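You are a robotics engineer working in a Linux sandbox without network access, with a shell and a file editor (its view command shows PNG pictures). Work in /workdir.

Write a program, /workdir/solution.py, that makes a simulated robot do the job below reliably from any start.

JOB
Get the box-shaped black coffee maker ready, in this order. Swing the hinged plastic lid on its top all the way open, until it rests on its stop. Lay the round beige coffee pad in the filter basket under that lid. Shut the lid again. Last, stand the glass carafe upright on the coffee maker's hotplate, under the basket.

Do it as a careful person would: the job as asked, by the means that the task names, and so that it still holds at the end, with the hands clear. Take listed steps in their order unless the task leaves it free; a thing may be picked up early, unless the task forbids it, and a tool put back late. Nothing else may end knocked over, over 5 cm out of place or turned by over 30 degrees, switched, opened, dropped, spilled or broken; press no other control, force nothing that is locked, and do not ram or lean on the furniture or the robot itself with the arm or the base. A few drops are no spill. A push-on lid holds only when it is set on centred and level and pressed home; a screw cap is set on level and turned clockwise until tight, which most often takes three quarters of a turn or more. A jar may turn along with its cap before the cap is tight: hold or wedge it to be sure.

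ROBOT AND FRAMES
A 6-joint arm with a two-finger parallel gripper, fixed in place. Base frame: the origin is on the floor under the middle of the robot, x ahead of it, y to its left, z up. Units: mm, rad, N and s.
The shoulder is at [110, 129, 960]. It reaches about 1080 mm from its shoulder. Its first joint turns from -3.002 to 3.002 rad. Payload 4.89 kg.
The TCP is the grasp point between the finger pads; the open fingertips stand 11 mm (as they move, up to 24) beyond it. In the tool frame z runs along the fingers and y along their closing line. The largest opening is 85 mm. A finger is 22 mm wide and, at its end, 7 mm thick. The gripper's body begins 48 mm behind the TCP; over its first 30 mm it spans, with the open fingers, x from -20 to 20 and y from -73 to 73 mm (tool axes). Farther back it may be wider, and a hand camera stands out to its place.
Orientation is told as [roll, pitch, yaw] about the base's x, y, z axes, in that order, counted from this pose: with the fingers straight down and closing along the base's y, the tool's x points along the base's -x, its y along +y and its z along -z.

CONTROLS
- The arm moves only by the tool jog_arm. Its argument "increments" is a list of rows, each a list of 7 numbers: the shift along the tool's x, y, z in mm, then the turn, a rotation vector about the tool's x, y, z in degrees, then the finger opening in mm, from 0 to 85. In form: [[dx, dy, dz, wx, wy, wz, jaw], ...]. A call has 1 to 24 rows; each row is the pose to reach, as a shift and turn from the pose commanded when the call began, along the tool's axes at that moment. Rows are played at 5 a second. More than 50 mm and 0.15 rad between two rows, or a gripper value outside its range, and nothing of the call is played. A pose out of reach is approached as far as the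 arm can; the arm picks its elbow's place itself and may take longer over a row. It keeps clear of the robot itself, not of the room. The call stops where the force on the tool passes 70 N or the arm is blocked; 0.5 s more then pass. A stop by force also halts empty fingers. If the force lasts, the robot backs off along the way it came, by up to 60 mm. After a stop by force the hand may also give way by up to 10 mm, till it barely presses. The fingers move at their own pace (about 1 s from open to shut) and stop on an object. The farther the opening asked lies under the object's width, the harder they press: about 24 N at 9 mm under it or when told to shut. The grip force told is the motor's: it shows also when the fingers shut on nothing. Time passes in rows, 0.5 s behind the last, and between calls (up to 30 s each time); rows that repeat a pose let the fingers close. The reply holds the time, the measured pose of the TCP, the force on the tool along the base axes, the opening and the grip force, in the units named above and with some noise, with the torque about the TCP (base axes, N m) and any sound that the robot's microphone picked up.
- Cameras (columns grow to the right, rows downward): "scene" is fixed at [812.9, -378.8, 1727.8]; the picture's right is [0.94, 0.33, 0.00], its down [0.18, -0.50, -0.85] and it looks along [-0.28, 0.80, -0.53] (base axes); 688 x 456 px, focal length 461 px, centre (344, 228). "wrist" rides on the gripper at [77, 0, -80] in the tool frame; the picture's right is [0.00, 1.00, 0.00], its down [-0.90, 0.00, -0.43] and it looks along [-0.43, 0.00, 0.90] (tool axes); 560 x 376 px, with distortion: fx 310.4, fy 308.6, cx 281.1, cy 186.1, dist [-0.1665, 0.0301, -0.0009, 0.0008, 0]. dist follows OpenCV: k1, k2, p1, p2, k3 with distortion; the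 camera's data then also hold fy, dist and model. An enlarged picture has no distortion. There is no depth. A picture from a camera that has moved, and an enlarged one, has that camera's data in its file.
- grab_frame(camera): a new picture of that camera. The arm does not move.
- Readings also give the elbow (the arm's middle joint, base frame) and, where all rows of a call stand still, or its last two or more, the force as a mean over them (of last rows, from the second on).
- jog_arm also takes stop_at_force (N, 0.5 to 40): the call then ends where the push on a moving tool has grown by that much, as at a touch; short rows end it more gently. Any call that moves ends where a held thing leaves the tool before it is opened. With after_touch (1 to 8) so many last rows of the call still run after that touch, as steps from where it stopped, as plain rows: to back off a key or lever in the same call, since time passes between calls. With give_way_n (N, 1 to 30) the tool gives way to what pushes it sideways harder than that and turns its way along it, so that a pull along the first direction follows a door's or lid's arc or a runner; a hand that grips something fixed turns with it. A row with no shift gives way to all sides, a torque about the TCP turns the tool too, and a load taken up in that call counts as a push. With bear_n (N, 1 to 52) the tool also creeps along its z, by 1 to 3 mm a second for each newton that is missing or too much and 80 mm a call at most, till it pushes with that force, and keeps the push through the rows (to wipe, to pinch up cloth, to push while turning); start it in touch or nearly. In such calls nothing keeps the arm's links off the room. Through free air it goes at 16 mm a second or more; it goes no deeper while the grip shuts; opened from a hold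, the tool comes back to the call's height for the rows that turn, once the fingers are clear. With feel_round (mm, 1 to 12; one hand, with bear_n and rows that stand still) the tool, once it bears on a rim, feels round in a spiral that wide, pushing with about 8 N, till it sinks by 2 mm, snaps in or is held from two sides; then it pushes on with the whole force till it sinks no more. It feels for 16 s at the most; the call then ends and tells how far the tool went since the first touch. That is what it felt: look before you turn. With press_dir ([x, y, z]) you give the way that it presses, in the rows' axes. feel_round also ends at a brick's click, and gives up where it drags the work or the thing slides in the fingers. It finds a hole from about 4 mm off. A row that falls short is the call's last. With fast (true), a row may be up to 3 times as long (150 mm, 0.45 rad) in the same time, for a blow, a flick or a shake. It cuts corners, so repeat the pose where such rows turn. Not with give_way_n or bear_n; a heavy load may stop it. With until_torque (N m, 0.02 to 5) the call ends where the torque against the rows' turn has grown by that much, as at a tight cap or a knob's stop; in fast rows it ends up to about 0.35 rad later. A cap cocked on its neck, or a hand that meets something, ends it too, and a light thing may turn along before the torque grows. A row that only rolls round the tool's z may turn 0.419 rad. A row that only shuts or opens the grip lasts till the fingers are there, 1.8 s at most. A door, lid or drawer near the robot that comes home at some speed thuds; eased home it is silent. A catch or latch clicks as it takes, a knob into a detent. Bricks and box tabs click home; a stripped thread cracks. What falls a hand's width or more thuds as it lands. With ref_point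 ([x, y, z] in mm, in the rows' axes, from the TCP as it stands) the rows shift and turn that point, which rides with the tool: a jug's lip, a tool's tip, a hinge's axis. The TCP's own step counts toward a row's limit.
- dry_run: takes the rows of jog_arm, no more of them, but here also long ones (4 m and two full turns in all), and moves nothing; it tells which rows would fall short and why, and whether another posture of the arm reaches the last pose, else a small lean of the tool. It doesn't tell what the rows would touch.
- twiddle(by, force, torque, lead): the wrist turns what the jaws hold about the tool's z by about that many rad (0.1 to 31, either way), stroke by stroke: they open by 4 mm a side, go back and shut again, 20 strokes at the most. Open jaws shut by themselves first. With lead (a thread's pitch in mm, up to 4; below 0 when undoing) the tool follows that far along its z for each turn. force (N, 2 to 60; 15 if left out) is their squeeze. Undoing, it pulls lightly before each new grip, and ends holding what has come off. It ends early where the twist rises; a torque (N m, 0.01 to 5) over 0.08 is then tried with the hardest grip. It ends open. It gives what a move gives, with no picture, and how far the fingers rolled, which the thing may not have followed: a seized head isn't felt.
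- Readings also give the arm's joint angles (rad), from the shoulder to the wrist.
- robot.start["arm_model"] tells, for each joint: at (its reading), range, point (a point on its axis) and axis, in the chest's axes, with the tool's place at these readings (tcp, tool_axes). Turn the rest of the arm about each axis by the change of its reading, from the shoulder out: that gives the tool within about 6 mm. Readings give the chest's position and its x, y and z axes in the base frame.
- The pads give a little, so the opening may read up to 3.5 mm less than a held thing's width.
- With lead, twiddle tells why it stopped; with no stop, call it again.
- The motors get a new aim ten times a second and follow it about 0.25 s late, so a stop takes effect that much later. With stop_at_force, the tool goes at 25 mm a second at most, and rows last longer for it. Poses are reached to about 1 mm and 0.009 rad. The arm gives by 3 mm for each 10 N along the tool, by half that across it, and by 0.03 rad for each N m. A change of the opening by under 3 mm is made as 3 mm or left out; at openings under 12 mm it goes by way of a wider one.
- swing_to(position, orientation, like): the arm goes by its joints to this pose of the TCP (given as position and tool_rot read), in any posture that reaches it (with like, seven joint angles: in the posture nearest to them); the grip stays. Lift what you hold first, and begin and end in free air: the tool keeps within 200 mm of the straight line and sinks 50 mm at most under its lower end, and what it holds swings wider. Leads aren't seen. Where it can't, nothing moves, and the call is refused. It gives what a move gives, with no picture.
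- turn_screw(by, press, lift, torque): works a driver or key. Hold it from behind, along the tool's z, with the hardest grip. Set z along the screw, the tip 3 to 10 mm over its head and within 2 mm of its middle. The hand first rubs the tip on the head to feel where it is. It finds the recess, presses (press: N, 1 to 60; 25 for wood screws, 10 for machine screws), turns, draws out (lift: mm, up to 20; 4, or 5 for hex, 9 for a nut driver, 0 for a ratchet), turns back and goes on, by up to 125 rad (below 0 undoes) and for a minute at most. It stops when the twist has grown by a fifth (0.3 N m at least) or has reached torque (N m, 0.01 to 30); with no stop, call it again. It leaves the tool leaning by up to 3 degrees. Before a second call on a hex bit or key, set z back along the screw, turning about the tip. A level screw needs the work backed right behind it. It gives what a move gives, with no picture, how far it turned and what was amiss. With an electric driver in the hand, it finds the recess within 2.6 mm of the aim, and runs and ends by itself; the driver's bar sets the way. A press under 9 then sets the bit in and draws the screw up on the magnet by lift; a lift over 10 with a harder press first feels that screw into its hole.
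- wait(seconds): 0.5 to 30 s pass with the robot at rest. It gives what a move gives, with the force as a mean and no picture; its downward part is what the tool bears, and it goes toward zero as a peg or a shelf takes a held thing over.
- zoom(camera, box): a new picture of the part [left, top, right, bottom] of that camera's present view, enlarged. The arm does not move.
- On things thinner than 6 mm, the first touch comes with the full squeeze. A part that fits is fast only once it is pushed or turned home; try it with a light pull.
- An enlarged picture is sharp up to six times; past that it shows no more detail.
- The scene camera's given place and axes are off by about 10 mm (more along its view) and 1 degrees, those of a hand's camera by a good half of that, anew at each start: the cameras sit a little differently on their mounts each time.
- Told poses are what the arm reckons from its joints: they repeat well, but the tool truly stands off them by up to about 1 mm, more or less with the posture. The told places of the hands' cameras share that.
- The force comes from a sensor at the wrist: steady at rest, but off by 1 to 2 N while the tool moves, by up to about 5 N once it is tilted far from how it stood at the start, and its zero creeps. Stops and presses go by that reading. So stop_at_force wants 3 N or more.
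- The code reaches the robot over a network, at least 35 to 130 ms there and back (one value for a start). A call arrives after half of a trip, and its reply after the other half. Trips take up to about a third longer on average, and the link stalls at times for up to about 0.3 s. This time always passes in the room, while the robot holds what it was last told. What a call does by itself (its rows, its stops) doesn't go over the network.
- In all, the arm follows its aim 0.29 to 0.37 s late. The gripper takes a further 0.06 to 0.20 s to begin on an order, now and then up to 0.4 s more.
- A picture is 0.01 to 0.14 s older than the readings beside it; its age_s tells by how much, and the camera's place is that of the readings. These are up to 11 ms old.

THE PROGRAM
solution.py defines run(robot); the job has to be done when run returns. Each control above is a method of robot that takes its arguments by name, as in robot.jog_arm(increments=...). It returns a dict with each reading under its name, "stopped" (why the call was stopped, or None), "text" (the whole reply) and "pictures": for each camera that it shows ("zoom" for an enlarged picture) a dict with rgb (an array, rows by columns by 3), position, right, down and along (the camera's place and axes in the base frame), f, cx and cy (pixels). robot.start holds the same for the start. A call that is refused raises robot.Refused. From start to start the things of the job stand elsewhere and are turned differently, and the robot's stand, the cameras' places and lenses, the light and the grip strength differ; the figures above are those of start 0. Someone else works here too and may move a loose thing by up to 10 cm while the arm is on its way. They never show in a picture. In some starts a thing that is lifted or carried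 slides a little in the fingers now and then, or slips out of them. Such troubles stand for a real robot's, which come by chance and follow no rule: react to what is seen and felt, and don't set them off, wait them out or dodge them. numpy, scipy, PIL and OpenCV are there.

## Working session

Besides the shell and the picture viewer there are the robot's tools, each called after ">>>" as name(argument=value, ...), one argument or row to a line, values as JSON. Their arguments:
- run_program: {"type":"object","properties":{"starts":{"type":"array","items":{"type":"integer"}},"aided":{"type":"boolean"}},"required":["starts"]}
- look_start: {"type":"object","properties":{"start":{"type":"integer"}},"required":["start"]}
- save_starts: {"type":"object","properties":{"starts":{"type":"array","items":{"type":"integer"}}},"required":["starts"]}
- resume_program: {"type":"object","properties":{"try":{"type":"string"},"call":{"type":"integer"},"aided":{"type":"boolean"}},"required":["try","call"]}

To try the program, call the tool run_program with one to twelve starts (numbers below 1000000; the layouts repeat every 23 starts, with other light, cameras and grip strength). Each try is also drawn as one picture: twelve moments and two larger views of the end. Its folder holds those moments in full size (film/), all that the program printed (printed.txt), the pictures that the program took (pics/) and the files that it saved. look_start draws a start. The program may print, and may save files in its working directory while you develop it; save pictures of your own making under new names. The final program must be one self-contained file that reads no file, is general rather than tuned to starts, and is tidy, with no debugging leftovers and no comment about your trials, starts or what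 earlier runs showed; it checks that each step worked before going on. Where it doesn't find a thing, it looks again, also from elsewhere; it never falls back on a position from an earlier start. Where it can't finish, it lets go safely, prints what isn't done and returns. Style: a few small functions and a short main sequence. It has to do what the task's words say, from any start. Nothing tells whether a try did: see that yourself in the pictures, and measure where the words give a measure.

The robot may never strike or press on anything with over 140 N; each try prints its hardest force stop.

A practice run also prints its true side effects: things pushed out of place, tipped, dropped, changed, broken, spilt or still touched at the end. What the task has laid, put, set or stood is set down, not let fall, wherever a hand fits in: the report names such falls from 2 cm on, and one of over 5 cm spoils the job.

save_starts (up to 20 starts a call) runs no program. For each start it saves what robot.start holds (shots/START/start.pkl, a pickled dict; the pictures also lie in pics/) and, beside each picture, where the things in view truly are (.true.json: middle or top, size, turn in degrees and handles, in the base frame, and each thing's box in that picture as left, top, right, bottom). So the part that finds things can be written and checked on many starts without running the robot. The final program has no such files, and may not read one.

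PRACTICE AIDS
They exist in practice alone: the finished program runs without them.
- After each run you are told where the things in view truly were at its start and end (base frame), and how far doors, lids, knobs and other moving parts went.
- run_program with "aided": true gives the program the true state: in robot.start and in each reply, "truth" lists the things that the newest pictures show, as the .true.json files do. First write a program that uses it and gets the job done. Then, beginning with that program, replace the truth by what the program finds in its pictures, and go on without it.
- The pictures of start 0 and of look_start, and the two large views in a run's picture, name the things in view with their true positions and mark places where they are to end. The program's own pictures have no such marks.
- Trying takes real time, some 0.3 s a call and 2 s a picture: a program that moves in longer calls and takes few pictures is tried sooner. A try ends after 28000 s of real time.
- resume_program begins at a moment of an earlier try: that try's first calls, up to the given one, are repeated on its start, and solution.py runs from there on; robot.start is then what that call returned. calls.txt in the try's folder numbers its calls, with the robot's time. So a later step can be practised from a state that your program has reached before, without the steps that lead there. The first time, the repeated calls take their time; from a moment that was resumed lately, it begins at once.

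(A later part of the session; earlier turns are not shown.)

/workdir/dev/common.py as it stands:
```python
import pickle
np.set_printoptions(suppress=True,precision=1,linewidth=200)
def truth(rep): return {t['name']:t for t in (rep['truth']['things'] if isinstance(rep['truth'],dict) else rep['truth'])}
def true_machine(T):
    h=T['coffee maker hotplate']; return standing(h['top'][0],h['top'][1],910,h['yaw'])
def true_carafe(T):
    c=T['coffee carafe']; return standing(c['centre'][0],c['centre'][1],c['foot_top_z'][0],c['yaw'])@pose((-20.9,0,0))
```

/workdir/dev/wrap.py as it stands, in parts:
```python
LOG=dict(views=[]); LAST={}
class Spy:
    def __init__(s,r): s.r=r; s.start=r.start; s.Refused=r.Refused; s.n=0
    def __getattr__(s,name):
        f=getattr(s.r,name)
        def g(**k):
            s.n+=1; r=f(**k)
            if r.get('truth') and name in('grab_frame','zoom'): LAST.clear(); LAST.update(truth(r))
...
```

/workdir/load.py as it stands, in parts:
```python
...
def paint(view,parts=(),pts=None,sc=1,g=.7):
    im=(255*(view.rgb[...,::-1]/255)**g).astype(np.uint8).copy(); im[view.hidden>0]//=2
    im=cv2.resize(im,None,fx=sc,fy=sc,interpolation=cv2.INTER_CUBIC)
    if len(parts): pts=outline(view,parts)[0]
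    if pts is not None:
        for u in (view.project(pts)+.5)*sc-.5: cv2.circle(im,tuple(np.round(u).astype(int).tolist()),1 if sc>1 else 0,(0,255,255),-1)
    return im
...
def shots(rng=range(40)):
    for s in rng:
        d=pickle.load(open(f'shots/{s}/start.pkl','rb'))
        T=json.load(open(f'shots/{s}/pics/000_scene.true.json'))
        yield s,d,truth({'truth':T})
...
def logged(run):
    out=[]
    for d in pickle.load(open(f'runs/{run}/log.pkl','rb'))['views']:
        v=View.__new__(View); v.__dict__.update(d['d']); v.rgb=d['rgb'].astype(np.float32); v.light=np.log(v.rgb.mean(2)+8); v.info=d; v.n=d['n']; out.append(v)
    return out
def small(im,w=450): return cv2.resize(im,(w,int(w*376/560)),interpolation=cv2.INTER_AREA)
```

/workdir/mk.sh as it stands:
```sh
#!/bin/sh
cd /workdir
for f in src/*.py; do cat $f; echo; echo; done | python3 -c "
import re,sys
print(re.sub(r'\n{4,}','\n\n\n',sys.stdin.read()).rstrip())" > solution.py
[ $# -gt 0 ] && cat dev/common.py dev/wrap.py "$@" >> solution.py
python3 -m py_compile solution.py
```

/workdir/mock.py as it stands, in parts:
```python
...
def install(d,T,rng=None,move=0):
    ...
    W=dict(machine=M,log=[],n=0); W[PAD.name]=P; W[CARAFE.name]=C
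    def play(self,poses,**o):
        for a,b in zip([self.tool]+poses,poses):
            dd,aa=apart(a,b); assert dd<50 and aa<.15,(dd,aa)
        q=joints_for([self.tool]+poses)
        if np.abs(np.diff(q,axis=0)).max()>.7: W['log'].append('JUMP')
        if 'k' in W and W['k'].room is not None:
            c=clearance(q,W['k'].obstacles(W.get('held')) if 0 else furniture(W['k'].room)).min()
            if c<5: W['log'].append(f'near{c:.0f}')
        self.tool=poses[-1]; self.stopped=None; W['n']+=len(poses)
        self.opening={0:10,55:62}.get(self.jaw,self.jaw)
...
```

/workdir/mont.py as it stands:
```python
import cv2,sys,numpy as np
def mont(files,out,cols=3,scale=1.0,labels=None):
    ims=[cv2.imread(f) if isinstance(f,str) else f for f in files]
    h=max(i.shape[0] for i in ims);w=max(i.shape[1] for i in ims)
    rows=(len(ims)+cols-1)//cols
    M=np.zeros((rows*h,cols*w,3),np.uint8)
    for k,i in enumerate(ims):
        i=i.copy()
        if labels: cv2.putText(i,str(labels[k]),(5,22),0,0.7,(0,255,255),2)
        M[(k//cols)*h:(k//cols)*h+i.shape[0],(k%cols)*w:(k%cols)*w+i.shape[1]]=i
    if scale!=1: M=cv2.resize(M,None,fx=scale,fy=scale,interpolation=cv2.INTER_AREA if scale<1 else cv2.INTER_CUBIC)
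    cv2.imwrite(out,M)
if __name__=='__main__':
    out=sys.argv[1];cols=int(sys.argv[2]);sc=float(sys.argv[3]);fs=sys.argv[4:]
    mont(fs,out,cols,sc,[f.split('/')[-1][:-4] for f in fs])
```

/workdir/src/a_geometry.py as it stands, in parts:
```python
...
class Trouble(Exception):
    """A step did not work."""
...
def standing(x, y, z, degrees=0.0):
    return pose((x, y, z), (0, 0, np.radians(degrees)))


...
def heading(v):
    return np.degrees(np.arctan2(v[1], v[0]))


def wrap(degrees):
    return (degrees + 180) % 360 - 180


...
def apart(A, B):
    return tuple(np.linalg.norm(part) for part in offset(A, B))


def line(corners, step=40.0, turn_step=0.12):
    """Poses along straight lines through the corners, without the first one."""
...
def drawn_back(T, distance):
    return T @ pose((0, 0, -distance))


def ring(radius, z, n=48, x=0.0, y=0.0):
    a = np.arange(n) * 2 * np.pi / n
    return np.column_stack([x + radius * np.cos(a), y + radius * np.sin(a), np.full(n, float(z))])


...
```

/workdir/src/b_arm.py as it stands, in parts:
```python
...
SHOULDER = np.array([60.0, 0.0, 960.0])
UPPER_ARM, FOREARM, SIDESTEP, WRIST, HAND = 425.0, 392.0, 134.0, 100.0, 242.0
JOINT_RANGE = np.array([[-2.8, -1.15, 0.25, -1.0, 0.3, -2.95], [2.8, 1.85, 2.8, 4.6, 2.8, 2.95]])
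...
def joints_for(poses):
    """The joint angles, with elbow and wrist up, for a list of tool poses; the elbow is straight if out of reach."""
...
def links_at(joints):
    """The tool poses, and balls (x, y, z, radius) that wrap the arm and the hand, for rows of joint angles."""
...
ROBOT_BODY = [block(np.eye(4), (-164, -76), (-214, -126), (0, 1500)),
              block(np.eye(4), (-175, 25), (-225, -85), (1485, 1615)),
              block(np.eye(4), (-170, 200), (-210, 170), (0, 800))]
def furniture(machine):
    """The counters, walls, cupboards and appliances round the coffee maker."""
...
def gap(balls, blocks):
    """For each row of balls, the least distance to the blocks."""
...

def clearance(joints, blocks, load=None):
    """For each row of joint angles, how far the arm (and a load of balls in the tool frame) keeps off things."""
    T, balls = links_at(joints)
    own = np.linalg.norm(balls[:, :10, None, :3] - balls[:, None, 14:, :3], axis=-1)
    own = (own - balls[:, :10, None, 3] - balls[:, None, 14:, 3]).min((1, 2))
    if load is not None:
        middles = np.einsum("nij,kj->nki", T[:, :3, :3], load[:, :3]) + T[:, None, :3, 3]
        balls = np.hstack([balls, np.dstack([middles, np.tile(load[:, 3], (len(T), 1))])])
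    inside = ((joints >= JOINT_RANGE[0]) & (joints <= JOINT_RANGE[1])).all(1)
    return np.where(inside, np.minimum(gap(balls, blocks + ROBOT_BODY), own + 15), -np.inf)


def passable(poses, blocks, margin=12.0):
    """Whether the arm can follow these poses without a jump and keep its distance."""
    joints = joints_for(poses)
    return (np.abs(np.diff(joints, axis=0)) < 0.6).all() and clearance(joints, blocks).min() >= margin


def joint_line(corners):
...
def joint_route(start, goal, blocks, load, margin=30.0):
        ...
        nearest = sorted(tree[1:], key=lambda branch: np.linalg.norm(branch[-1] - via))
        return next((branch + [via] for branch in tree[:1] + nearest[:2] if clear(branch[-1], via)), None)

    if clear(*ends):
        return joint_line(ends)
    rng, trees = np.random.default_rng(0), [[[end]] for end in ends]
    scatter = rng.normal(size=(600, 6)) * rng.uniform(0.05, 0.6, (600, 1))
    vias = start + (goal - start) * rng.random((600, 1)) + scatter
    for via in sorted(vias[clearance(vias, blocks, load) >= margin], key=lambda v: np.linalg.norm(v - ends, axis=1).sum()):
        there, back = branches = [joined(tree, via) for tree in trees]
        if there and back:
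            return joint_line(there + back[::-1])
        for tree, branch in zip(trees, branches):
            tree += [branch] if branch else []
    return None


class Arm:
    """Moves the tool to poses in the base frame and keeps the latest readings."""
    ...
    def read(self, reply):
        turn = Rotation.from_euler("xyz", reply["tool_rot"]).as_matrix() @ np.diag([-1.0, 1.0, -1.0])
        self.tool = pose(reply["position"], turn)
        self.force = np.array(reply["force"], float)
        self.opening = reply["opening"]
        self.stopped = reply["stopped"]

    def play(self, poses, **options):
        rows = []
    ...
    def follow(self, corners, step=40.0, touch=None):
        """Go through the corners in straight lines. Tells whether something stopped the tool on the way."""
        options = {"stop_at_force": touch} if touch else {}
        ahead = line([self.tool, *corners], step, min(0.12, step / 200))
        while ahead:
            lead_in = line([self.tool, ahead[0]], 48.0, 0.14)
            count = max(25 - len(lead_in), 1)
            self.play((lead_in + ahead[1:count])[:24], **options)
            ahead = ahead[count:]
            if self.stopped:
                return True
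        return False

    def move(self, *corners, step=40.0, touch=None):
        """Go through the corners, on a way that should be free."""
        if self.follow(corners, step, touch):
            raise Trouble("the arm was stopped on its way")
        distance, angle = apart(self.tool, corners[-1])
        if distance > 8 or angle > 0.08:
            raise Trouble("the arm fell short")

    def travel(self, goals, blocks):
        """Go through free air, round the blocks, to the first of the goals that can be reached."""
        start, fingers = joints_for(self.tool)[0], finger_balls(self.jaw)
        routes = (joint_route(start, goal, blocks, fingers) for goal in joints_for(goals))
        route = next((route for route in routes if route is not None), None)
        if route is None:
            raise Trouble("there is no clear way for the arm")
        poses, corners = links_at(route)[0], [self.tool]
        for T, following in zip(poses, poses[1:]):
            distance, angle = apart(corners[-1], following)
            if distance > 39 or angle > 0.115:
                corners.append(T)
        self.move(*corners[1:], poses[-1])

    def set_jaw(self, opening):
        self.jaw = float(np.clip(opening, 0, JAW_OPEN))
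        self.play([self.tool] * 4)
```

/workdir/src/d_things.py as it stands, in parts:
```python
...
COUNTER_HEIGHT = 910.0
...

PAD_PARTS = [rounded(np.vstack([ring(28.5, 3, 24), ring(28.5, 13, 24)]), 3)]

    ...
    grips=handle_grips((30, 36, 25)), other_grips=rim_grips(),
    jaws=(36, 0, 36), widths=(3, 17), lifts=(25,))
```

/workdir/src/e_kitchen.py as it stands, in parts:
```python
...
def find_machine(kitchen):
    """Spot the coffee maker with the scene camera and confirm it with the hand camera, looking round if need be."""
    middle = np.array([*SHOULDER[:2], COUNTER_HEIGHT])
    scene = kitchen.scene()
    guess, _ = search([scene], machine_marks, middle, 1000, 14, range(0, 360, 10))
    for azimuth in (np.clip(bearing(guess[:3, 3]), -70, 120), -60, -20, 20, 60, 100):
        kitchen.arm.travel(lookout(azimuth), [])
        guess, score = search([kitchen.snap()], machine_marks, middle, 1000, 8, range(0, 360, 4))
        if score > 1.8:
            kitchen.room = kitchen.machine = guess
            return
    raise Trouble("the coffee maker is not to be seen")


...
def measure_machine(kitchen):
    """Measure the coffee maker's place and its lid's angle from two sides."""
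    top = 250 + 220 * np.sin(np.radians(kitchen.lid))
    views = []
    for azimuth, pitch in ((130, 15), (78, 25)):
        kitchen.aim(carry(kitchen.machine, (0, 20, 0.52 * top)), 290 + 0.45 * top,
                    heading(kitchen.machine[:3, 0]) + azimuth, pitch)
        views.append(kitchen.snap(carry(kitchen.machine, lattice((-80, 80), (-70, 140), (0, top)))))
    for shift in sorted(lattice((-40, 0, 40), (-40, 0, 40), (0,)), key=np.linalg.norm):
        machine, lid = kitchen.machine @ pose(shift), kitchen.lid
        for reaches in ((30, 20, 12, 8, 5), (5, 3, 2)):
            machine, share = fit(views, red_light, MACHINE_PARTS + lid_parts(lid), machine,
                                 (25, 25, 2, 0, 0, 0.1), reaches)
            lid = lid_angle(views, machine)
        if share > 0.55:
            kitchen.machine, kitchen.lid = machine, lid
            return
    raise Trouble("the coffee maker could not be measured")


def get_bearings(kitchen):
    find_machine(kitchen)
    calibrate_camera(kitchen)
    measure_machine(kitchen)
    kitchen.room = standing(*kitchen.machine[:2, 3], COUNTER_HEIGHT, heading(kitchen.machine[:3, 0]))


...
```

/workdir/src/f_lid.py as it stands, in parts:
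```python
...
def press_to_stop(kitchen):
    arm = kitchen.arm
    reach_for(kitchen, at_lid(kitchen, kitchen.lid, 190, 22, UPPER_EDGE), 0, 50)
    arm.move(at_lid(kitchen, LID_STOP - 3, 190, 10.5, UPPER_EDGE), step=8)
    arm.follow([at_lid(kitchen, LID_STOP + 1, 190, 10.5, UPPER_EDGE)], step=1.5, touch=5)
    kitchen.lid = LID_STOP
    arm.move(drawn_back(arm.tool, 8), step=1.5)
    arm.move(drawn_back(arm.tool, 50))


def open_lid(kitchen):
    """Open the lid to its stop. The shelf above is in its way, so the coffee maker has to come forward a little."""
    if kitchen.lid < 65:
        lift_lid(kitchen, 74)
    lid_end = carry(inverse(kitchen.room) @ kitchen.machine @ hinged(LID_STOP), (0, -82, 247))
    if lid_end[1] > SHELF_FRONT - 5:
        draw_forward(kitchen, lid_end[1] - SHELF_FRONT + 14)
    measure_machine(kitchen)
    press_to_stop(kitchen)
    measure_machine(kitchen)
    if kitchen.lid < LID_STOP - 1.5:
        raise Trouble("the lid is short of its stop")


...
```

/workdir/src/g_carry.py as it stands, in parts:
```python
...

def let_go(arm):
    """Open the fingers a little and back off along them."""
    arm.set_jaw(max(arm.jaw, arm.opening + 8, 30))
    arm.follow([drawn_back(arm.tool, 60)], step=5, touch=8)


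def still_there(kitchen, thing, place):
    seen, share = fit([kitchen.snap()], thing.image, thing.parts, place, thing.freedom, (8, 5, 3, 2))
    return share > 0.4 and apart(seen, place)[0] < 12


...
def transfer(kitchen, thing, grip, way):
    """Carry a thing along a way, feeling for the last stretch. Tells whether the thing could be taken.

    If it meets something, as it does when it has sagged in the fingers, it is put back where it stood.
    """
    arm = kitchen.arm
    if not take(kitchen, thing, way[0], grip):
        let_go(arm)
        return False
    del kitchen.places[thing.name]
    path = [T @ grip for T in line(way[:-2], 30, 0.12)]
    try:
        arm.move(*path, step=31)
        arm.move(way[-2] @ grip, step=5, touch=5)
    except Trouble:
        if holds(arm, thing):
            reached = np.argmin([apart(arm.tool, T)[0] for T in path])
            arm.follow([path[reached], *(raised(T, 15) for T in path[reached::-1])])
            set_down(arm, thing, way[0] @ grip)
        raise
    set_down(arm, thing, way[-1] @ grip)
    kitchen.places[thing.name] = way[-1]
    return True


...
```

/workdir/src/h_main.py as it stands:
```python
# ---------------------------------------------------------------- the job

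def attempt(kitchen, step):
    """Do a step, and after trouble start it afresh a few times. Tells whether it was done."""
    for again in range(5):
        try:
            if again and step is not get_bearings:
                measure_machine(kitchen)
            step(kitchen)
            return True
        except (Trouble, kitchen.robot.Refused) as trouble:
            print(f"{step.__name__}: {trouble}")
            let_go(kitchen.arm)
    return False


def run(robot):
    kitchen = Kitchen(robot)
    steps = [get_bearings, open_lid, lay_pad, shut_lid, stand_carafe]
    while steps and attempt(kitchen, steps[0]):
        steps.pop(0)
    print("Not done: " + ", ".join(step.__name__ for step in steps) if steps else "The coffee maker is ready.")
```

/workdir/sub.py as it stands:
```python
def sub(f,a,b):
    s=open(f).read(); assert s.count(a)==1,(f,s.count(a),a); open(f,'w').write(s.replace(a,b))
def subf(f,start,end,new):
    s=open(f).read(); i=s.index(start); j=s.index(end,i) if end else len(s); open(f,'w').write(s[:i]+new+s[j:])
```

```bash
cd /workdir && cp -r src src_bak1 && cat > t.py <<'E'
from sub import *
f='src/b_arm.py'
subf(f,'def clearance(','def passable(','''def clearance(joints, blocks, load=None):
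    """For each row of joint angles, how far the arm (and a load of balls in the tool frame) keeps off things.

    It counts as tight also where the hand nears the arm, or the wrist nears the first joint's axis.
    """
    T, balls = links_at(joints)
    if load is not None:
        middles = np.einsum("nij,kj->nki", T[:, :3, :3], load[:, :3]) + T[:, None, :3, 3]
        balls = np.hstack([balls, np.dstack([middles, np.tile(load[:, 3], (len(T), 1))])])
    own = np.linalg.norm(balls[:, :13, None, :3] - balls[:, None, 14:, :3], axis=-1)
    own = (own - balls[:, :13, None, 3] - balls[:, None, 14:, 3]).min((1, 2))
    wrist = T[:, :3, 3] - HAND * T[:, :3, 2] - SHOULDER
    ahead = wrist[:, 0] * np.cos(joints[:, 0]) + wrist[:, 1] * np.sin(joints[:, 0])
    inside = ((joints >= JOINT_RANGE[0]) & (joints <= JOINT_RANGE[1])).all(1)
    return np.where(inside, np.min([gap(balls, blocks + ROBOT_BODY), 5 * (own - 38), ahead - 60], axis=0), -np.inf)


''')
E
python3 t.py; time python3 mock.py
```

```text
0 C(542,-315,-160) P(319,-233,0) pad:p90@40 afe:p30@-90 733 1.9
1 C(627,-543,-19) P(343,-209,0) pad:p90@40 afe:p44>(340,-600,-87) afe:p30@-90 815 2.1
2 C(645,-537,-179) P(339,-225,90) pad:p90@20 afe:p30@-90 824 3.6
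3 C(483,-669,61) P(445,-214,45) pad:p70>(340,-400,14) pad:p90@20 afe:p71>(340,-600,149) afe:p30@-90 878 2.4
4 C(543,-357,-107) P(380,-202,0) pad:p80@20 afe:p30@-90 738 1.9
5 C(538,-828,129) P(304,-226,45) pad:p90@20 afe:p30@-90 763 1.9
6 C(513,-380,30) P(332,-443,0) pad:p90@0 afe:p58>(340,-500,152) afe:p30@-90 857 2.3
7 C(463,-498,-85) P(323,-297,0) pad:p90@20 afe:p71>(340,-500,-83) afe:p30@-90 841 2.1
8 C(552,-529,-112) P(524,-259,0) pad:p70>(340,-300,26) pad:p90@20 afe:p30@-90 803 2.1
9 C(384,-248,164) P(321,-392,45) pad:p90@0 afe:p71>(340,-300,164) afe:p30@-90 839 2.3
10 C(544,-552,-128) P(360,-353,0) pad:p90@20 afe:p30@-90 748 1.8
11 C(495,-606,160) P(400,-246,0) pad:p90@20 afe:p30@-90 752 2.2
12 C(404,-358,-30) P(348,-192,45) pad:p90@20 afe:p71>(340,-400,-113) afe:p30@-90 802 2.0
13 C(567,-413,-154) P(314,-478,90) pad:p90@0 afe:p36@-90 890 3.6
14 C(637,-277,-100) P(431,-317,0) pad:p90@20 afe:p44>(340,-400,-109) afe:p30@-90 828 2.0
15 C(446,-692,55) P(616,-336,45) pad:p90@20 afe:p71>(340,-700,-61) afe:p36@-90 877 2.3
16 C(384,-288,-103) P(541,-201,0) afe:p30>(340,-500,-114) pad:p60>(340,-200,28) pad:p90@20 afe:p30@-90 884 4.1
17 C(630,-493,163) P(555,-276,45) pad:p80@20 afe:p30@-90 760 1.8
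18 C(551,-364,-91) P(313,-316,0) pad:p90@20 afe:p58>(340,-500,-84) afe:p30@-90 808 2.0
19 C(394,-383,81) P(334,-186,0) pad:p90@40 afe:p71>(340,-500,157) afe:p30@-90 831 2.2
20 C(530,-538,95) P(584,-271,0) pad:p50>(340,-300,21) pad:p90@20 afe:p71>(340,-600,149) afe:p30@-90 864 2.4
21 C(356,-463,24) P(385,-305,0) pad:p90@20 afe:p71>(340,-500,-83) afe:p30@-90 833 2.1
22 C(503,-498,-27) P(622,-319,45) pad:p90@20 afe:p71>(340,-500,-47) afe:p36@-90 831 2.2
real	0m53.729s
user	0m52.795s
sys	0m1.080s
```

```bash
cd /workdir && cat > t.py <<'E'
from sub import *
f='src/b_arm.py'
sub(f,'''        self.stopped = reply["stopped"]
''','''        self.stopped = reply["stopped"]
        self.joints = np.delete(reply["joint angles"], 2)
''')
sub(f,'''        options = {"stop_at_force": touch} if touch else {}
        ahead = line([self.tool, *corners], step, min(0.12, step / 200))
        while ahead:
''','''        options = {"stop_at_force": touch} if touch else {}
        ahead = line([self.tool, *corners], step, min(0.12, step / 200))
        while ahead:
            if np.abs(joints_for(self.tool) - self.joints).max() > 0.5:
                raise Trouble("the arm is not in its usual posture")
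''')
sub(f,"self.move(*corners[1:], poses[-1])","self.move(*corners[1:], *[poses[-1]] * 3)")
sub(f,'''    for via in sorted(vias[clearance(vias, blocks, load) >= margin], key=lambda v: np.linalg.norm(v - ends, axis=1).sum()):
''','''    vias = vias[clearance(vias, blocks, load) >= margin]
    for via in sorted(vias, key=lambda via: np.linalg.norm(via - ends, axis=1).sum()):
''')
f='src/d_things.py'
sub(f,"np.vstack([ring(28.5, 3, 24), ring(28.5, 13, 24)])","np.vstack([ring(28.7, 3, 24), ring(29.1, 15.4, 24)])")
sub(f,"widths=(3, 17)","widths=(1.5, 17)")
f='src/e_kitchen.py'
sub(f,"(25, 25, 2, 0, 0, 0.1)","(25, 25, 0, 0, 0, 0.1)")
sub(f,"kitchen.room = standing(*kitchen.machine[:2, 3], COUNTER_HEIGHT, heading(kitchen.machine[:3, 0]))","kitchen.room = kitchen.machine")
f='src/f_lid.py'
sub(f,"LID_STOP - 1.5","LID_STOP - 3")
f='src/g_carry.py'
subf(f,"def let_go(","def still_there",'''def let_go(kitchen):
    """Open the fingers a little and, where there is room, back off along them."""
    arm, back = kitchen.arm, drawn_back(kitchen.arm.tool, 60)
    arm.set_jaw(max(arm.jaw, arm.opening + 8, 30))
    if kitchen.room is not None and arm.in_posture() and clearance(joints_for(back), furniture(kitchen.room))[0] > 5:
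        arm.follow([back], step=5, touch=8)


''')
sub(f,"        let_go(arm)\n","        let_go(kitchen)\n")
sub(f,'''        arm.move(way[-2] @ grip, step=5, touch=5)
''','''        if arm.follow([way[-2] @ grip], step=5, touch=5) and apart(arm.tool, way[-1] @ grip)[0] > 27:
            raise Trouble(f"the {thing.name} was held up on its way")
''')
f='src/b_arm.py'
sub(f,'''            if np.abs(joints_for(self.tool) - self.joints).max() > 0.5:
''','''            if not self.in_posture():
''')
sub(f,'''    def play(self''','''    def in_posture(self):
        """Whether elbow and wrist are up, as the planning takes them to be."""
        return np.abs(joints_for(self.tool) - self.joints).max() < 0.5

    def play(self''')
f='src/h_main.py'
sub(f,"range(5)","range(8)")
sub(f,"let_go(kitchen.arm)","let_go(kitchen)")
sub('mock.py',"self.tool=poses[-1];","self.tool=poses[-1]; self.joints=joints_for(self.tool)[0];")
E
python3 t.py; cat > t.py <<'E'
exec(open('load.py').read())
class R: pass
w=[]
for s,d,T in shots():
    r=R(); r.start=d; a=Arm(r); w.append(np.abs(joints_for(a.tool)-a.joints).max())
print(np.round(w,3).tolist())
E
python3 t.py; python3 mock.py 'range(3)'; ./mk.sh dev/full.py
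```

```text
[0.001, 0.001, 0.001, 0.003, 0.002, 0.004, 0.001, 0.001, 0.001, 0.002, 0.002, 0.0, 0.001, 0.001, 0.001, 0.002, 0.002, 0.002, 0.001, 0.002, 0.002, 0.001, 0.003, 0.001, 0.001, 0.002, 0.002, 0.003, 0.003, 0.001, 0.003, 0.002, 0.002, 0.001, 0.001, 0.002, 0.002, 0.002, 0.002, 0.001]
0 C(542,-315,-160) P(319,-233,0) pad:p90@40 afe:p30@-90 795 1.9
1 C(627,-543,-19) P(343,-209,0) pad:p90@40 afe:p44>(340,-600,-87) afe:p30@-90 878 2.1
2 C(645,-537,-179) P(339,-225,90) pad:p90@20 afe:p30@-90 886 3.7
```

>>> run_program(
  starts=[3,17,22,2],
  aided=true,
)

```text
start 3: the program ran to its end; ended at 275 s after 150 calls; force stops 0; side effects: none; picture: runs/024_start3/film.png
truly, at the start (base frame, mm): coffee maker lid middle [784.0, 160.0, 1152.0], turned to -0.0 degrees (shut 0.0, open 88.0); coffee pad middle [924.0, -331.0, 918.0], turned -51.0 degrees; coffee carafe middle [649.0, -674.0, 966.0], turned 16.0 degrees; coffee maker hotplate top [760.0, 135.0, 948.0], turned -45.0 degrees
truly, at the end (base frame, mm): coffee maker lid middle [769.0, 144.0, 1152.0], turned to -0.0 degrees (shut 0.0, open 88.0); coffee carafe middle [730.0, 107.0, 1003.0], turned -136.0 degrees; coffee maker hotplate top [744.0, 120.0, 947.0], turned -46.0 degrees; coffee maker power switch middle [711.0, 40.0, 926.0], turned to -0.0 degrees (shut 0.0, open 50.0); coffee maker middle [770.0, 145.0, 1030.0], turned -46.0 degrees; kettle lid middle [623.0, 247.0, 1130.0], turned to -0.0 degrees (shut 0.0, open 82.0); coffee tray middle [688.0, 203.0, 918.0], turned -47.0 degrees; kettle middle [608.0, 270.0, 1029.0], turned 125.0 degrees; kettle base middle [626.0, 245.0, 926.0], turned 125.0 degrees; mug middle [950.0, 193.0, 1399.0], turned 23.0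 degrees; mug middle [1024.0, 119.0, 1399.0], turned 23.0 degrees; mug middle [884.0, 260.0, 1399.0], turned 65.0 degrees; coffee maker cord middle [930.0, 336.0, 928.0]; mug middle [826.0, 318.0, 1399.0], turned 55.0 degrees
truly, parts that move: coffee maker lid turns from 0 (shut) to 88 (open) degrees: -0 at the start, -0 to 88 on the way, -0 at the end; coffee maker power switch turns from 0 (shut) to 50 (open) degrees: -0 at the start, -0 to -0 on the way, -0 at the end; toaster browning dial turns from 0 (shut) to 250 (open) degrees: 100 at the start, 100 to 100 on the way, 100 at the end; kettle lid turns from 0 (shut) to 82 (open) degrees: -0 at the start, -0 to -0 on the way, -0 at the end; tea cupboard teaspoon drawer slides from 0 (shut) to 400 (open) mm: 0 at the start, 0 to 0 on the way, 0 at the end; hand soap dispenser pump slides from 0 (shut) to 15 (open) mm: -0 at the start, -0 to -0 on the way, -0 at the end; toaster lever slides from 0 (shut) to 76 (open) mm: -0 at the start, -0 to -0 on the way, -0 at the end; kettle switch turns from 0 (shut) to 14 (open) degrees: 0 at the start, 0 to 0 on the way, 0 at the end
[22] measure_machine lid -0.2 in room [ 2.9 25.2  0. ] -0.4 sh 0.84 true -0.0 err [-1.1  0.4  0. ] 0.6
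   [33] ["out of reach, approached as far as the arm can: row 1 (row 1: the arm can't take that pose from this posture; short by 0.0 mm and 0.052 rad)"] [-0.096, 0.319, 0.0, 1.213, 1.552, 1.545, 0.7]
[41] measure_machine lid 73.7 in room [ -0.4 -24.4   0. ] -1.5 sh 0.96 true 74.3 err [-0.5  0.8  0. ] 0.1
[54] measure_machine lid 87.7 in room [ -0.4 -22.5   0. ] -1.5 sh 0.95 true 88.0 err [0.2 0.6 0. ] 0.1
[56] locate pad found False seen True sh 0.27
[61] locate afe [-0.   1.8  0. ] -0.3 sh 0.89
[65] locate pad [-0.9  1.6  0. ] sh 1.00
[75] take pad True pitch 80 open 63.5 1.00/1/2 1.00/1/2 0.98/0/2 0.87/0/2
[81] set_down at +11.1 pad [-2.3  0.3  0.5]
[83] locate pad [0.1 1.7 0. ] sh 0.83
[97] measure_machine lid -0.2 in room [ -0.6 -21.8   0. ] -1.5 sh 0.85 true -0.0 err [-0.7  0.5  0. ] 0.1
[103] carafe_on_hotplate afe found False seen True sh 0.19
[107] locate afe [0.1 1.7 0. ] -0.3 sh 0.92
[117] take afe True pitch 71 open 7.2 0.90/0/2 0.92/0/2 0.93/0/2 0.93/0/2
[123] set_down at +0.3 afe [-3.3  1.9  1.5] 2.2 tilt 3
[126] locate afe [0.5 2.1 0. ] -0.1 sh 0.91
[136] take afe True pitch 30 open 13.3 0.84/3/2 0.86/3/2 0.89/3/2 0.88/3/2
[144] set_down at +-0.3 afe [-1.5 -1.   0.4] 0.4
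[150] carafe_on_hotplate afe [ 1.  -0.2  1. ] -0.9 sh 0.69 off [ 1.3  1.8 38. ] -91.1
The coffee maker is ready.

start 17: the program ran to its end; ended at 251 s after 131 calls; force stops 0; side effects: none; picture: runs/024_start17/film.png
truly, at the start (base frame, mm): coffee maker lid middle [608.0, 124.0, 1152.0], turned to -0.0 degrees (shut 0.0, open 88.0); coffee pad middle [780.0, -489.0, 918.0], turned -126.0 degrees; coffee carafe middle [670.0, -676.0, 966.0], turned 118.0 degrees; coffee maker hotplate top [583.0, 99.0, 948.0], turned -45.0 degrees; mug middle [567.0, 345.0, 1399.0], turned 135.0 degrees; mug middle [650.0, 283.0, 1399.0], turned 55.0 degrees; mug middle [708.0, 224.0, 1399.0], turned 65.0 degrees; kettle lid middle [457.0, 218.0, 1130.0], turned to -0.0 degrees (shut 0.0, open 82.0); mug middle [773.0, 158.0, 1399.0], turned 23.0 degrees
truly, at the end (base frame, mm): coffee maker lid middle [596.0, 110.0, 1152.0], turned to -0.0 degrees (shut 0.0, open 88.0); coffee carafe middle [559.0, 73.0, 1003.0], turned -135.0 degrees; coffee maker hotplate top [571.0, 85.0, 947.0], turned -45.0 degrees; coffee maker power switch middle [540.0, 5.0, 926.0], turned to -0.0 degrees (shut 0.0, open 50.0); coffee maker middle [597.0, 111.0, 1030.0], turned -45.0 degrees; coffee tray middle [513.0, 167.0, 918.0], turned -46.0 degrees; kettle lid middle [448.0, 211.0, 1130.0], turned to -0.0 degrees (shut 0.0, open 82.0); mug middle [848.0, 83.0, 1399.0], turned 23.0 degrees; mug middle [773.0, 158.0, 1399.0], turned 23.0 degrees; kettle middle [432.0, 234.0, 1029.0], turned 127.0 degrees; kettle base middle [451.0, 209.0, 926.0], turned 127.0 degrees; mug middle [708.0, 224.0, 1399.0], turned 65.0 degrees; coffee maker cord middle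 [754.0, 303.0, 927.0]; mug middle [650.0, 283.0, 1399.0], turned 55.0 degrees
truly, parts that move: coffee maker lid turns from 0 (shut) to 88 (open) degrees: -0 at the start, -0 to 88 on the way, -0 at the end; kettle lid turns from 0 (shut) to 82 (open) degrees: -0 at the start, -0 to -0 on the way, -0 at the end; toaster browning dial turns from 0 (shut) to 250 (open) degrees: 100 at the start, 100 to 100 on the way, 100 at the end; coffee maker power switch turns from 0 (shut) to 50 (open) degrees: -0 at the start, -0 to -0 on the way, -0 at the end; toaster cancel button slides from 0 (shut) to 2 (open) mm: -0 at the start, -0 to -0 on the way, -0 at the end; tea cupboard teaspoon drawer slides from 0 (shut) to 400 (open) mm: 0 at the start, 0 to 0 on the way, 0 at the end; hand soap dispenser pump slides from 0 (shut) to 15 (open) mm: -0 at the start, -0 to -0 on the way, -0 at the end; toaster lever slides from 0 (shut) to 76 (open) mm: -0 at the start, -0 to -0 on the way, -0 at the end
[23] measure_machine lid 0.1 in room [ 4.8 22.4  0. ] -0.6 sh 0.84 true -0.0 err [-1.2  1.2  0. ] 0.4
[42] measure_machine lid 73.9 in room [  1.1 -24.1   0. ] -0.9 sh 0.88 true 74.6 err [-0.7  1.9  0. ] 0.5
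[55] measure_machine lid 87.0 in room [  1.9 -17.8   0. ] 0.2 sh 0.91 true 88.0 err [-0.6  1.8  0. ] 0.6
[57] locate pad found False seen True sh 0.33
[62] locate afe [-0.1  2.7  0. ] -0.0 sh 0.93
[66] locate pad [-0.9  2.6  0. ] sh 1.00
[76] take pad True pitch 80 open 63.6 1.00/1/3 1.00/1/3 1.00/1/3 0.99/1/3
[83] set_down at +10.7 pad [-1.4 -0.5  1. ] tilt 1
[85] locate pad [-0.1  1.7  0. ] sh 0.85
[98] measure_machine lid 0.0 in room [  1.4 -18.7   0. ] 0.1 sh 0.85 true -0.0 err [-1.   0.9  0. ] 0.6
[104] carafe_on_hotplate afe found False seen True sh 0.19
[108] locate afe [-0.4  2.9  0. ] -0.0 sh 0.94
[118] take afe True pitch 30 open 13.7 0.95/2/3 0.94/2/3 0.88/2/3 0.92/2/3
[125] set_down at +-0.5 afe [-2.1 -1.5  0.7] 0.6
[131] carafe_on_hotplate afe [-0.4 -0.6  1. ] -0.8 sh 0.81 off [ 1.2  2.3 38. ] -91.4
The coffee maker is ready.

start 22: the program ran to its end; ended at 438 s after 258 calls; force stops 0; side effects: none; picture: runs/024_start22/film.png
truly, at the start (base frame, mm): coffee maker lid middle [537.0, 407.0, 1152.0], turned to -0.0 degrees (shut 0.0, open 88.0); coffee pad middle [726.0, -283.0, 918.0], turned -31.0 degrees; coffee carafe middle [522.0, -345.0, 966.0], turned -72.0 degrees; coffee maker hotplate top [512.0, 382.0, 948.0], turned -45.0 degrees
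truly, at the end (base frame, mm): coffee maker lid middle [521.0, 392.0, 1152.0], turned to -0.0 degrees (shut 0.0, open 88.0); coffee carafe middle [481.0, 353.0, 1003.0], turned -136.0 degrees; coffee maker hotplate top [496.0, 367.0, 947.0], turned -46.0 degrees; coffee maker power switch middle [463.0, 287.0, 926.0], turned to -0.0 degrees (shut 0.0, open 50.0); coffee maker middle [523.0, 393.0, 1030.0], turned -46.0 degrees; coffee tray middle [440.0, 450.0, 918.0], turned -47.0 degrees; kettle lid middle [377.0, 496.0, 1130.0], turned to -0.0 degrees (shut 0.0, open 82.0); mug middle [777.0, 367.0, 1399.0], turned 23.0 degrees; mug middle [703.0, 441.0, 1399.0], turned 23.0 degrees; kettle middle [361.0, 519.0, 1029.0], turned 126.0 degrees; kettle base middle [380.0, 494.0, 926.0], turned 126.0 degrees; mug middle [637.0, 507.0, 1399.0], turned 65.0 degrees; dessert bowl middle [879.0, 179.0, 1385.0], turned -73.0 degrees; dessert bowl middle [879.0, 179.0, 1409.0], turned -34.0 degrees; coffee maker cord middle [682.0, 583.0, 928.0]
truly, parts that move: coffee maker lid turns from 0 (shut) to 88 (open) degrees: -0 at the start, -0 to 88 on the way, -0 at the end; coffee maker power switch turns from 0 (shut) to 50 (open) degrees: -0 at the start, -0 to -0 on the way, -0 at the end; toaster browning dial turns from 0 (shut) to 250 (open) degrees: 100 at the start, 100 to 100 on the way, 100 at the end; crockery cupboard cutlery drawer slides from 0 (shut) to 440 (open) mm: 0 at the start, 0 to 0 on the way, 0 at the end; kettle lid turns from 0 (shut) to 82 (open) degrees: -0 at the start, -0 to -0 on the way, -0 at the end; tea cupboard teaspoon drawer slides from 0 (shut) to 400 (open) mm: 0 at the start, 0 to 0 on the way, 0 at the end; hand soap dispenser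 pump slides from 0 (shut) to 15 (open) mm: -0 at the start, -0 to -0 on the way, -0 at the end; toaster cancel button slides from 0 (shut) to 2 (open) mm: -0 at the start, -0 to -0 on the way, -0 at the end
pose from this posture; short by 0.0 mm and 0.07 rad)"] [0.419, -0.024, 0.0, 1.614, 1.632, 1.555, 1.227]
[42] measure_machine lid 74.7 in room [  0.2 -25.1   0. ] -0.5 sh 0.88 true 74.4 err [1.  2.9 0. ] 0.5
[55] measure_machine lid 87.9 in room [  1.3 -21.7   0. ] 0.0 sh 0.92 true 88.0 err [1.4 2.7 0. ] 1.1
[57] locate pad found False seen True sh 0.28
[61] locate afe found False seen True sh 0.30
[66] locate afe [2.3 0.3 0. ] -0.0 sh 0.88
[70] locate pad [1.  1.9 0. ] sh 1.00
[80] take pad True pitch 90 open 62.7 1.00/0/2 1.00/1/2 1.00/1/2 1.00/1/2
   [81] stop: row 15: the held thing  [0.2, -0.1, -0.4] 52.8
lay_pad: the arm was stopped on its way
[89] measure_machine lid 87.3 in room [  1.6 -21.    0. ] 0.5 sh 0.90 true 88.0 err [1.7 3.4 0. ] 1.5
[91] locate pad found False seen True sh 0.24
[95] locate afe [2.2 0.2 0. ] -0.1 sh 0.88
[99] locate pad [1.3 2.2 0. ] sh 1.00
[105] take pad False pitch 90 open 84.7 1.00/1/3 1.00/1/3 0.25/5/61
[110] locate pad [1.  1.5 0. ] sh 1.00
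[120] take pad True pitch 90 open 64.0 1.00/1/2 1.00/1/2 1.00/0/2 1.00/1/2
[126] set_down at +11.1 pad [0.5 0.7 0.4] tilt 1
[128] locate pad [1.7 3.9 0. ] sh 0.92
[142] measure_machine lid 0.2 in room [ -0.2 -21.8   0. ] -0.8 sh 0.74 true -0.0 err [-0.1  2.5  0. ] 0.2
[148] carafe_on_hotplate afe found False seen True sh 0.22
[152] locate afe [2.1 0.  0. ] -0.1 sh 0.90
[162] take afe True pitch 71 open 5.3 0.83/0/2 0.84/1/2 0.87/1/2 0.84/1/2
   [164] stop: row 2: the force on the [-1.7, 0.6, 0.4] 2.9
[168] set_down at +26.0 afe [-3.6  9.1 26.2] -5.9
[171] locate afe [ 2. -0.  0.] 0.3 sh 0.88
[181] take afe True pitch 71 open 5.3 0.78/1/2 0.81/1/2 0.80/1/2 0.79/1/2
[187] set_down at +-0.8 afe [0.4 1.  1. ] -0.8 tilt 2
[190] locate afe [ 2.3 -0.1  0. ] -0.4 sh 0.89
[201] take afe True pitch 36 open 13.6 0.79/1/2 0.78/1/2 0.81/2/2 0.78/2/2
   [203] stop: row 10: the force on th [-0.6, 0.9, -3.4] 13.6
[209] set_down at +32.5 afe [ 5.7 17.6 35.2] 0.4 tilt 15
stand_carafe: the carafe was held up on its way
[218] measure_machine lid 0.2 in room [ -0.3 -21.9   0. ] -1.0 sh 0.73 true -0.0 err [-0.2  2.5  0. ] 0.0
[224] carafe_on_hotplate afe found False seen True sh 0.20
[229] locate afe found False seen True sh 0.39
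[234] locate afe [ 2.1 -0.1  0. ] -0.3 sh 0.91
[245] take afe True pitch 36 open 13.6 0.83/2/2 0.80/2/2 0.77/1/2 0.80/2/2
[252] set_down at +0.4 afe [1.9 1.4 1.2] -0.1
[258] carafe_on_hotplate afe [1.1 1.1 1. ] -0.3 sh 0.70 off [-0.2 -0.6 38. ] -90.3
The coffee maker is ready.

start 2: the program ran to its end; ended at 265 s after 137 calls; force stops 0; side effects: none; picture: runs/024_start2/film.png
truly, at the start (base frame, mm): coffee maker lid middle [668.0, -392.0, 1152.0], turned to -0.0 degrees (shut 0.0, open 88.0); coffee pad middle [407.0, -731.0, 918.0], turned 97.0 degrees; coffee carafe middle [95.0, -1016.0, 966.0], turned 91.0 degrees; coffee maker hotplate top [632.0, -392.0, 948.0], turned -90.0 degrees
truly, at the end (base frame, mm): coffee maker lid middle [651.0, -392.0, 1152.0], turned to -0.0 degrees (shut 0.0, open 88.0); coffee carafe middle [597.0, -392.0, 1003.0], turned 179.0 degrees; coffee maker hotplate top [616.0, -392.0, 947.0], turned -90.0 degrees; coffee maker power switch middle [537.0, -426.0, 926.0], turned to -0.0 degrees (shut 0.0, open 50.0); coffee maker middle [653.0, -392.0, 1030.0], turned -90.0 degrees; kettle lid middle [617.0, -217.0, 1130.0], turned to -0.0 degrees (shut 0.0, open 82.0); coffee tray middle [633.0, -294.0, 918.0], turned -91.0 degrees; kettle middle [622.0, -189.0, 1029.0], turned 81.0 degrees; mug middle [808.0, -590.0, 1399.0], turned -22.0 degrees; kettle base middle [617.0, -220.0, 926.0], turned 81.0 degrees; mug middle [808.0, -485.0, 1399.0], turned -22.0 degrees; mug middle [813.0, -392.0, 1399.0], turned 19.0 degrees
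truly, parts that move: coffee maker lid turns from 0 (shut) to 88 (open) degrees: -0 at the start, -0 to 87.9 on the way, -0 at the end; toaster browning dial turns from 0 (shut) to 250 (open) degrees: 100 at the start, 100 to 100 on the way, 100 at the end; coffee maker power switch turns from 0 (shut) to 50 (open) degrees: -0 at the start, -0 to -0 on the way, -0 at the end; kettle lid turns from 0 (shut) to 82 (open) degrees: -0 at the start, -0 to -0 on the way, -0 at the end; tea cupboard teaspoon drawer slides from 0 (shut) to 400 (open) mm: 0 at the start, 0 to 0 on the way, 0 at the end; hand soap dispenser pump slides from 0 (shut) to 15 (open) mm: -0 at the start, -0 to -0 on the way, -0 at the end; crockery cupboard cutlery drawer slides from 0 (shut) to 440 (open) mm: 0 at the start, 0 to 0 on the way, 0 at the end; toaster cancel button slides from 0 (shut) to 2 (open) mm: -0 at the start, -0 to -0 on the way, -0 at the end
[22] measure_machine lid -0.2 in room [-0.2  5.1  0. ] -1.7 sh 0.87 true -0.0 err [-0.4  1.1  0. ] 0.3
[42] measure_machine lid 74.0 in room [  0.1 -23.    0. ] -1.2 sh 0.86 true 74.2 err [0.8 1.1 0. ] 0.0
[55] measure_machine lid 87.7 in room [  0.2 -16.5   0. ] -0.5 sh 0.90 true 87.9 err [-0.1  1.6  0. ] -0.2
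[57] locate pad found False seen True sh 0.28
[62] locate afe [0.  0.8 0. ] 0.1 sh 0.95
[66] locate pad found False seen True sh 0.14
[71] locate pad [0.1 1.  0. ] sh 1.00
[81] take pad True pitch 90 open 63.6 1.00/0/1 1.00/1/1 1.00/0/1 1.00/0/1
[87] set_down at +10.8 pad [-0.8  0.3 -0. ]
[89] locate pad [2.5 0.9 0. ] sh 0.92
[103] measure_machine lid -0.1 in room [  0.2 -16.2   0. ] -0.1 sh 0.86 true -0.0 err [-0.2  0.9  0. ] 0.1
[109] carafe_on_hotplate afe found False seen True sh 0.19
[113] locate afe [-0.1  0.9  0. ] 0.2 sh 0.99
[123] take afe True pitch 30 open 13.1 0.96/4/1 0.90/4/1 0.70/4/1 0.77/3/1
[131] set_down at +-0.9 afe [-0.2  1.4 -0.1] 0.8
[137] carafe_on_hotplate afe [ 0.6 -1.5  1. ] -0.8 sh 0.72 off [ 2.   1.5 38. ] -91.9
The coffee maker is ready.
```

```bash
cd /workdir && cat > t.py <<'E'
exec(open('load.py').read())
V=logged('024_start22'); print([v.n for v in V])
ims=[small(paint(v)) for v in V if v.n in (61,165,166,199,205,206,229,234)]
print(len(ims))
while len(ims)%3: ims.append(ims[0]*0)
cv2.imwrite('v/a.png',np.vstack([np.hstack(ims[i:i+3]) for i in range(0,len(ims),3)]))
E
python3 t.py; sed -n 199,212p runs/024_start22/calls.txt
```

```text
[3, 5, 7, 9, 12, 14, 16, 20, 23, 39, 42, 52, 55, 57, 61, 63, 66, 70, 72, 74, 76, 78, 86, 89, 91, 95, 99, 101, 103, 105, 110, 112, 114, 116, 118, 123, 128, 139, 142, 145, 148, 152, 154, 156, 158, 160, 165, 171, 173, 175, 177, 179, 184, 190, 193, 195, 197, 199, 206, 215, 218, 221, 224, 229, 231, 234, 237, 239, 241, 243, 249, 255, 258]
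6
199 328.2 s grab_frame
200 329.9 s jog_arm
201 331.9 s jog_arm
202 337.4 s jog_arm
203 339.9 s jog_arm
204 345.4 s jog_arm
205 346.2 s jog_arm
206 346.3 s grab_frame
207 348.3 s jog_arm
208 350.2 s jog_arm
209 351.8 s jog_arm
210 353.7 s jog_arm
211 356.7 s jog_arm
212 362.6 s jog_arm
```

View /workdir/v/a.png

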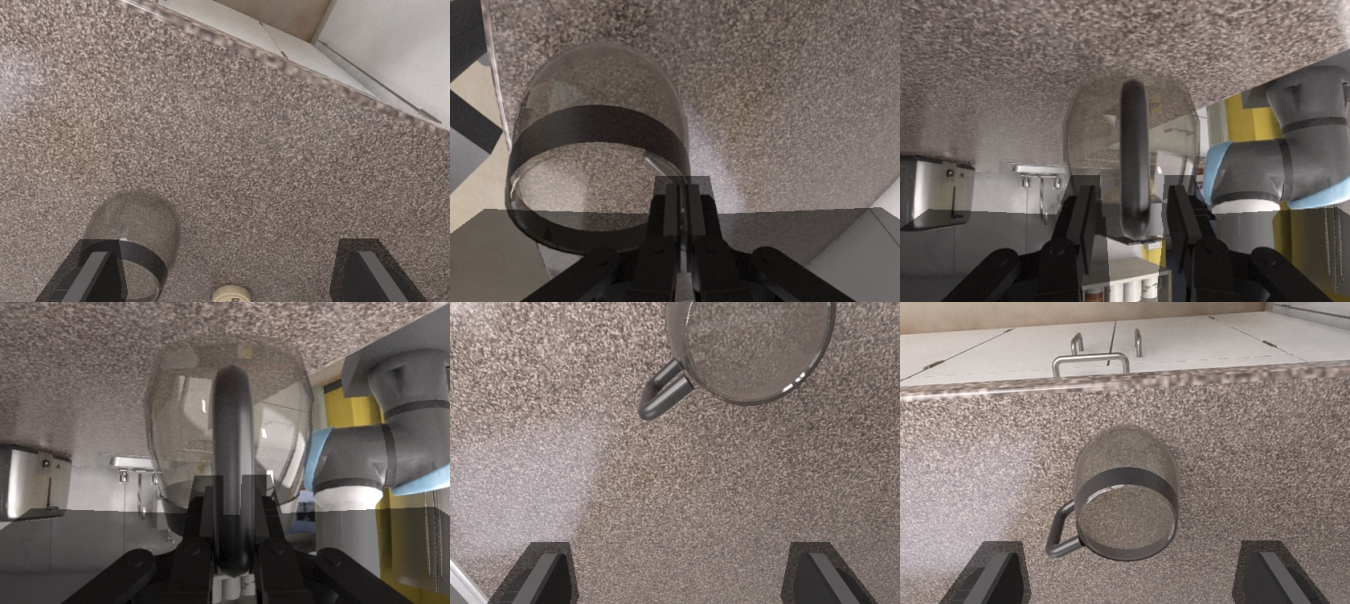

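```bash
cd /workdir && python3 - <<'E'
from sub import *
sub('dev/wrap.py',"LOG=dict(views=[]); LAST={}\n","""LOG=dict(views=[]); LAST={}
import builtins
def print(*a):
    t=' '.join(map(str,a)); open('log.txt','a').write(t+'\\n')
    if not t.startswith('[') and 'short by 0.0 mm' not in t: builtins.print(t[:200])
""")
E
./mk.sh dev/full.py
```

```text
(no output)
```

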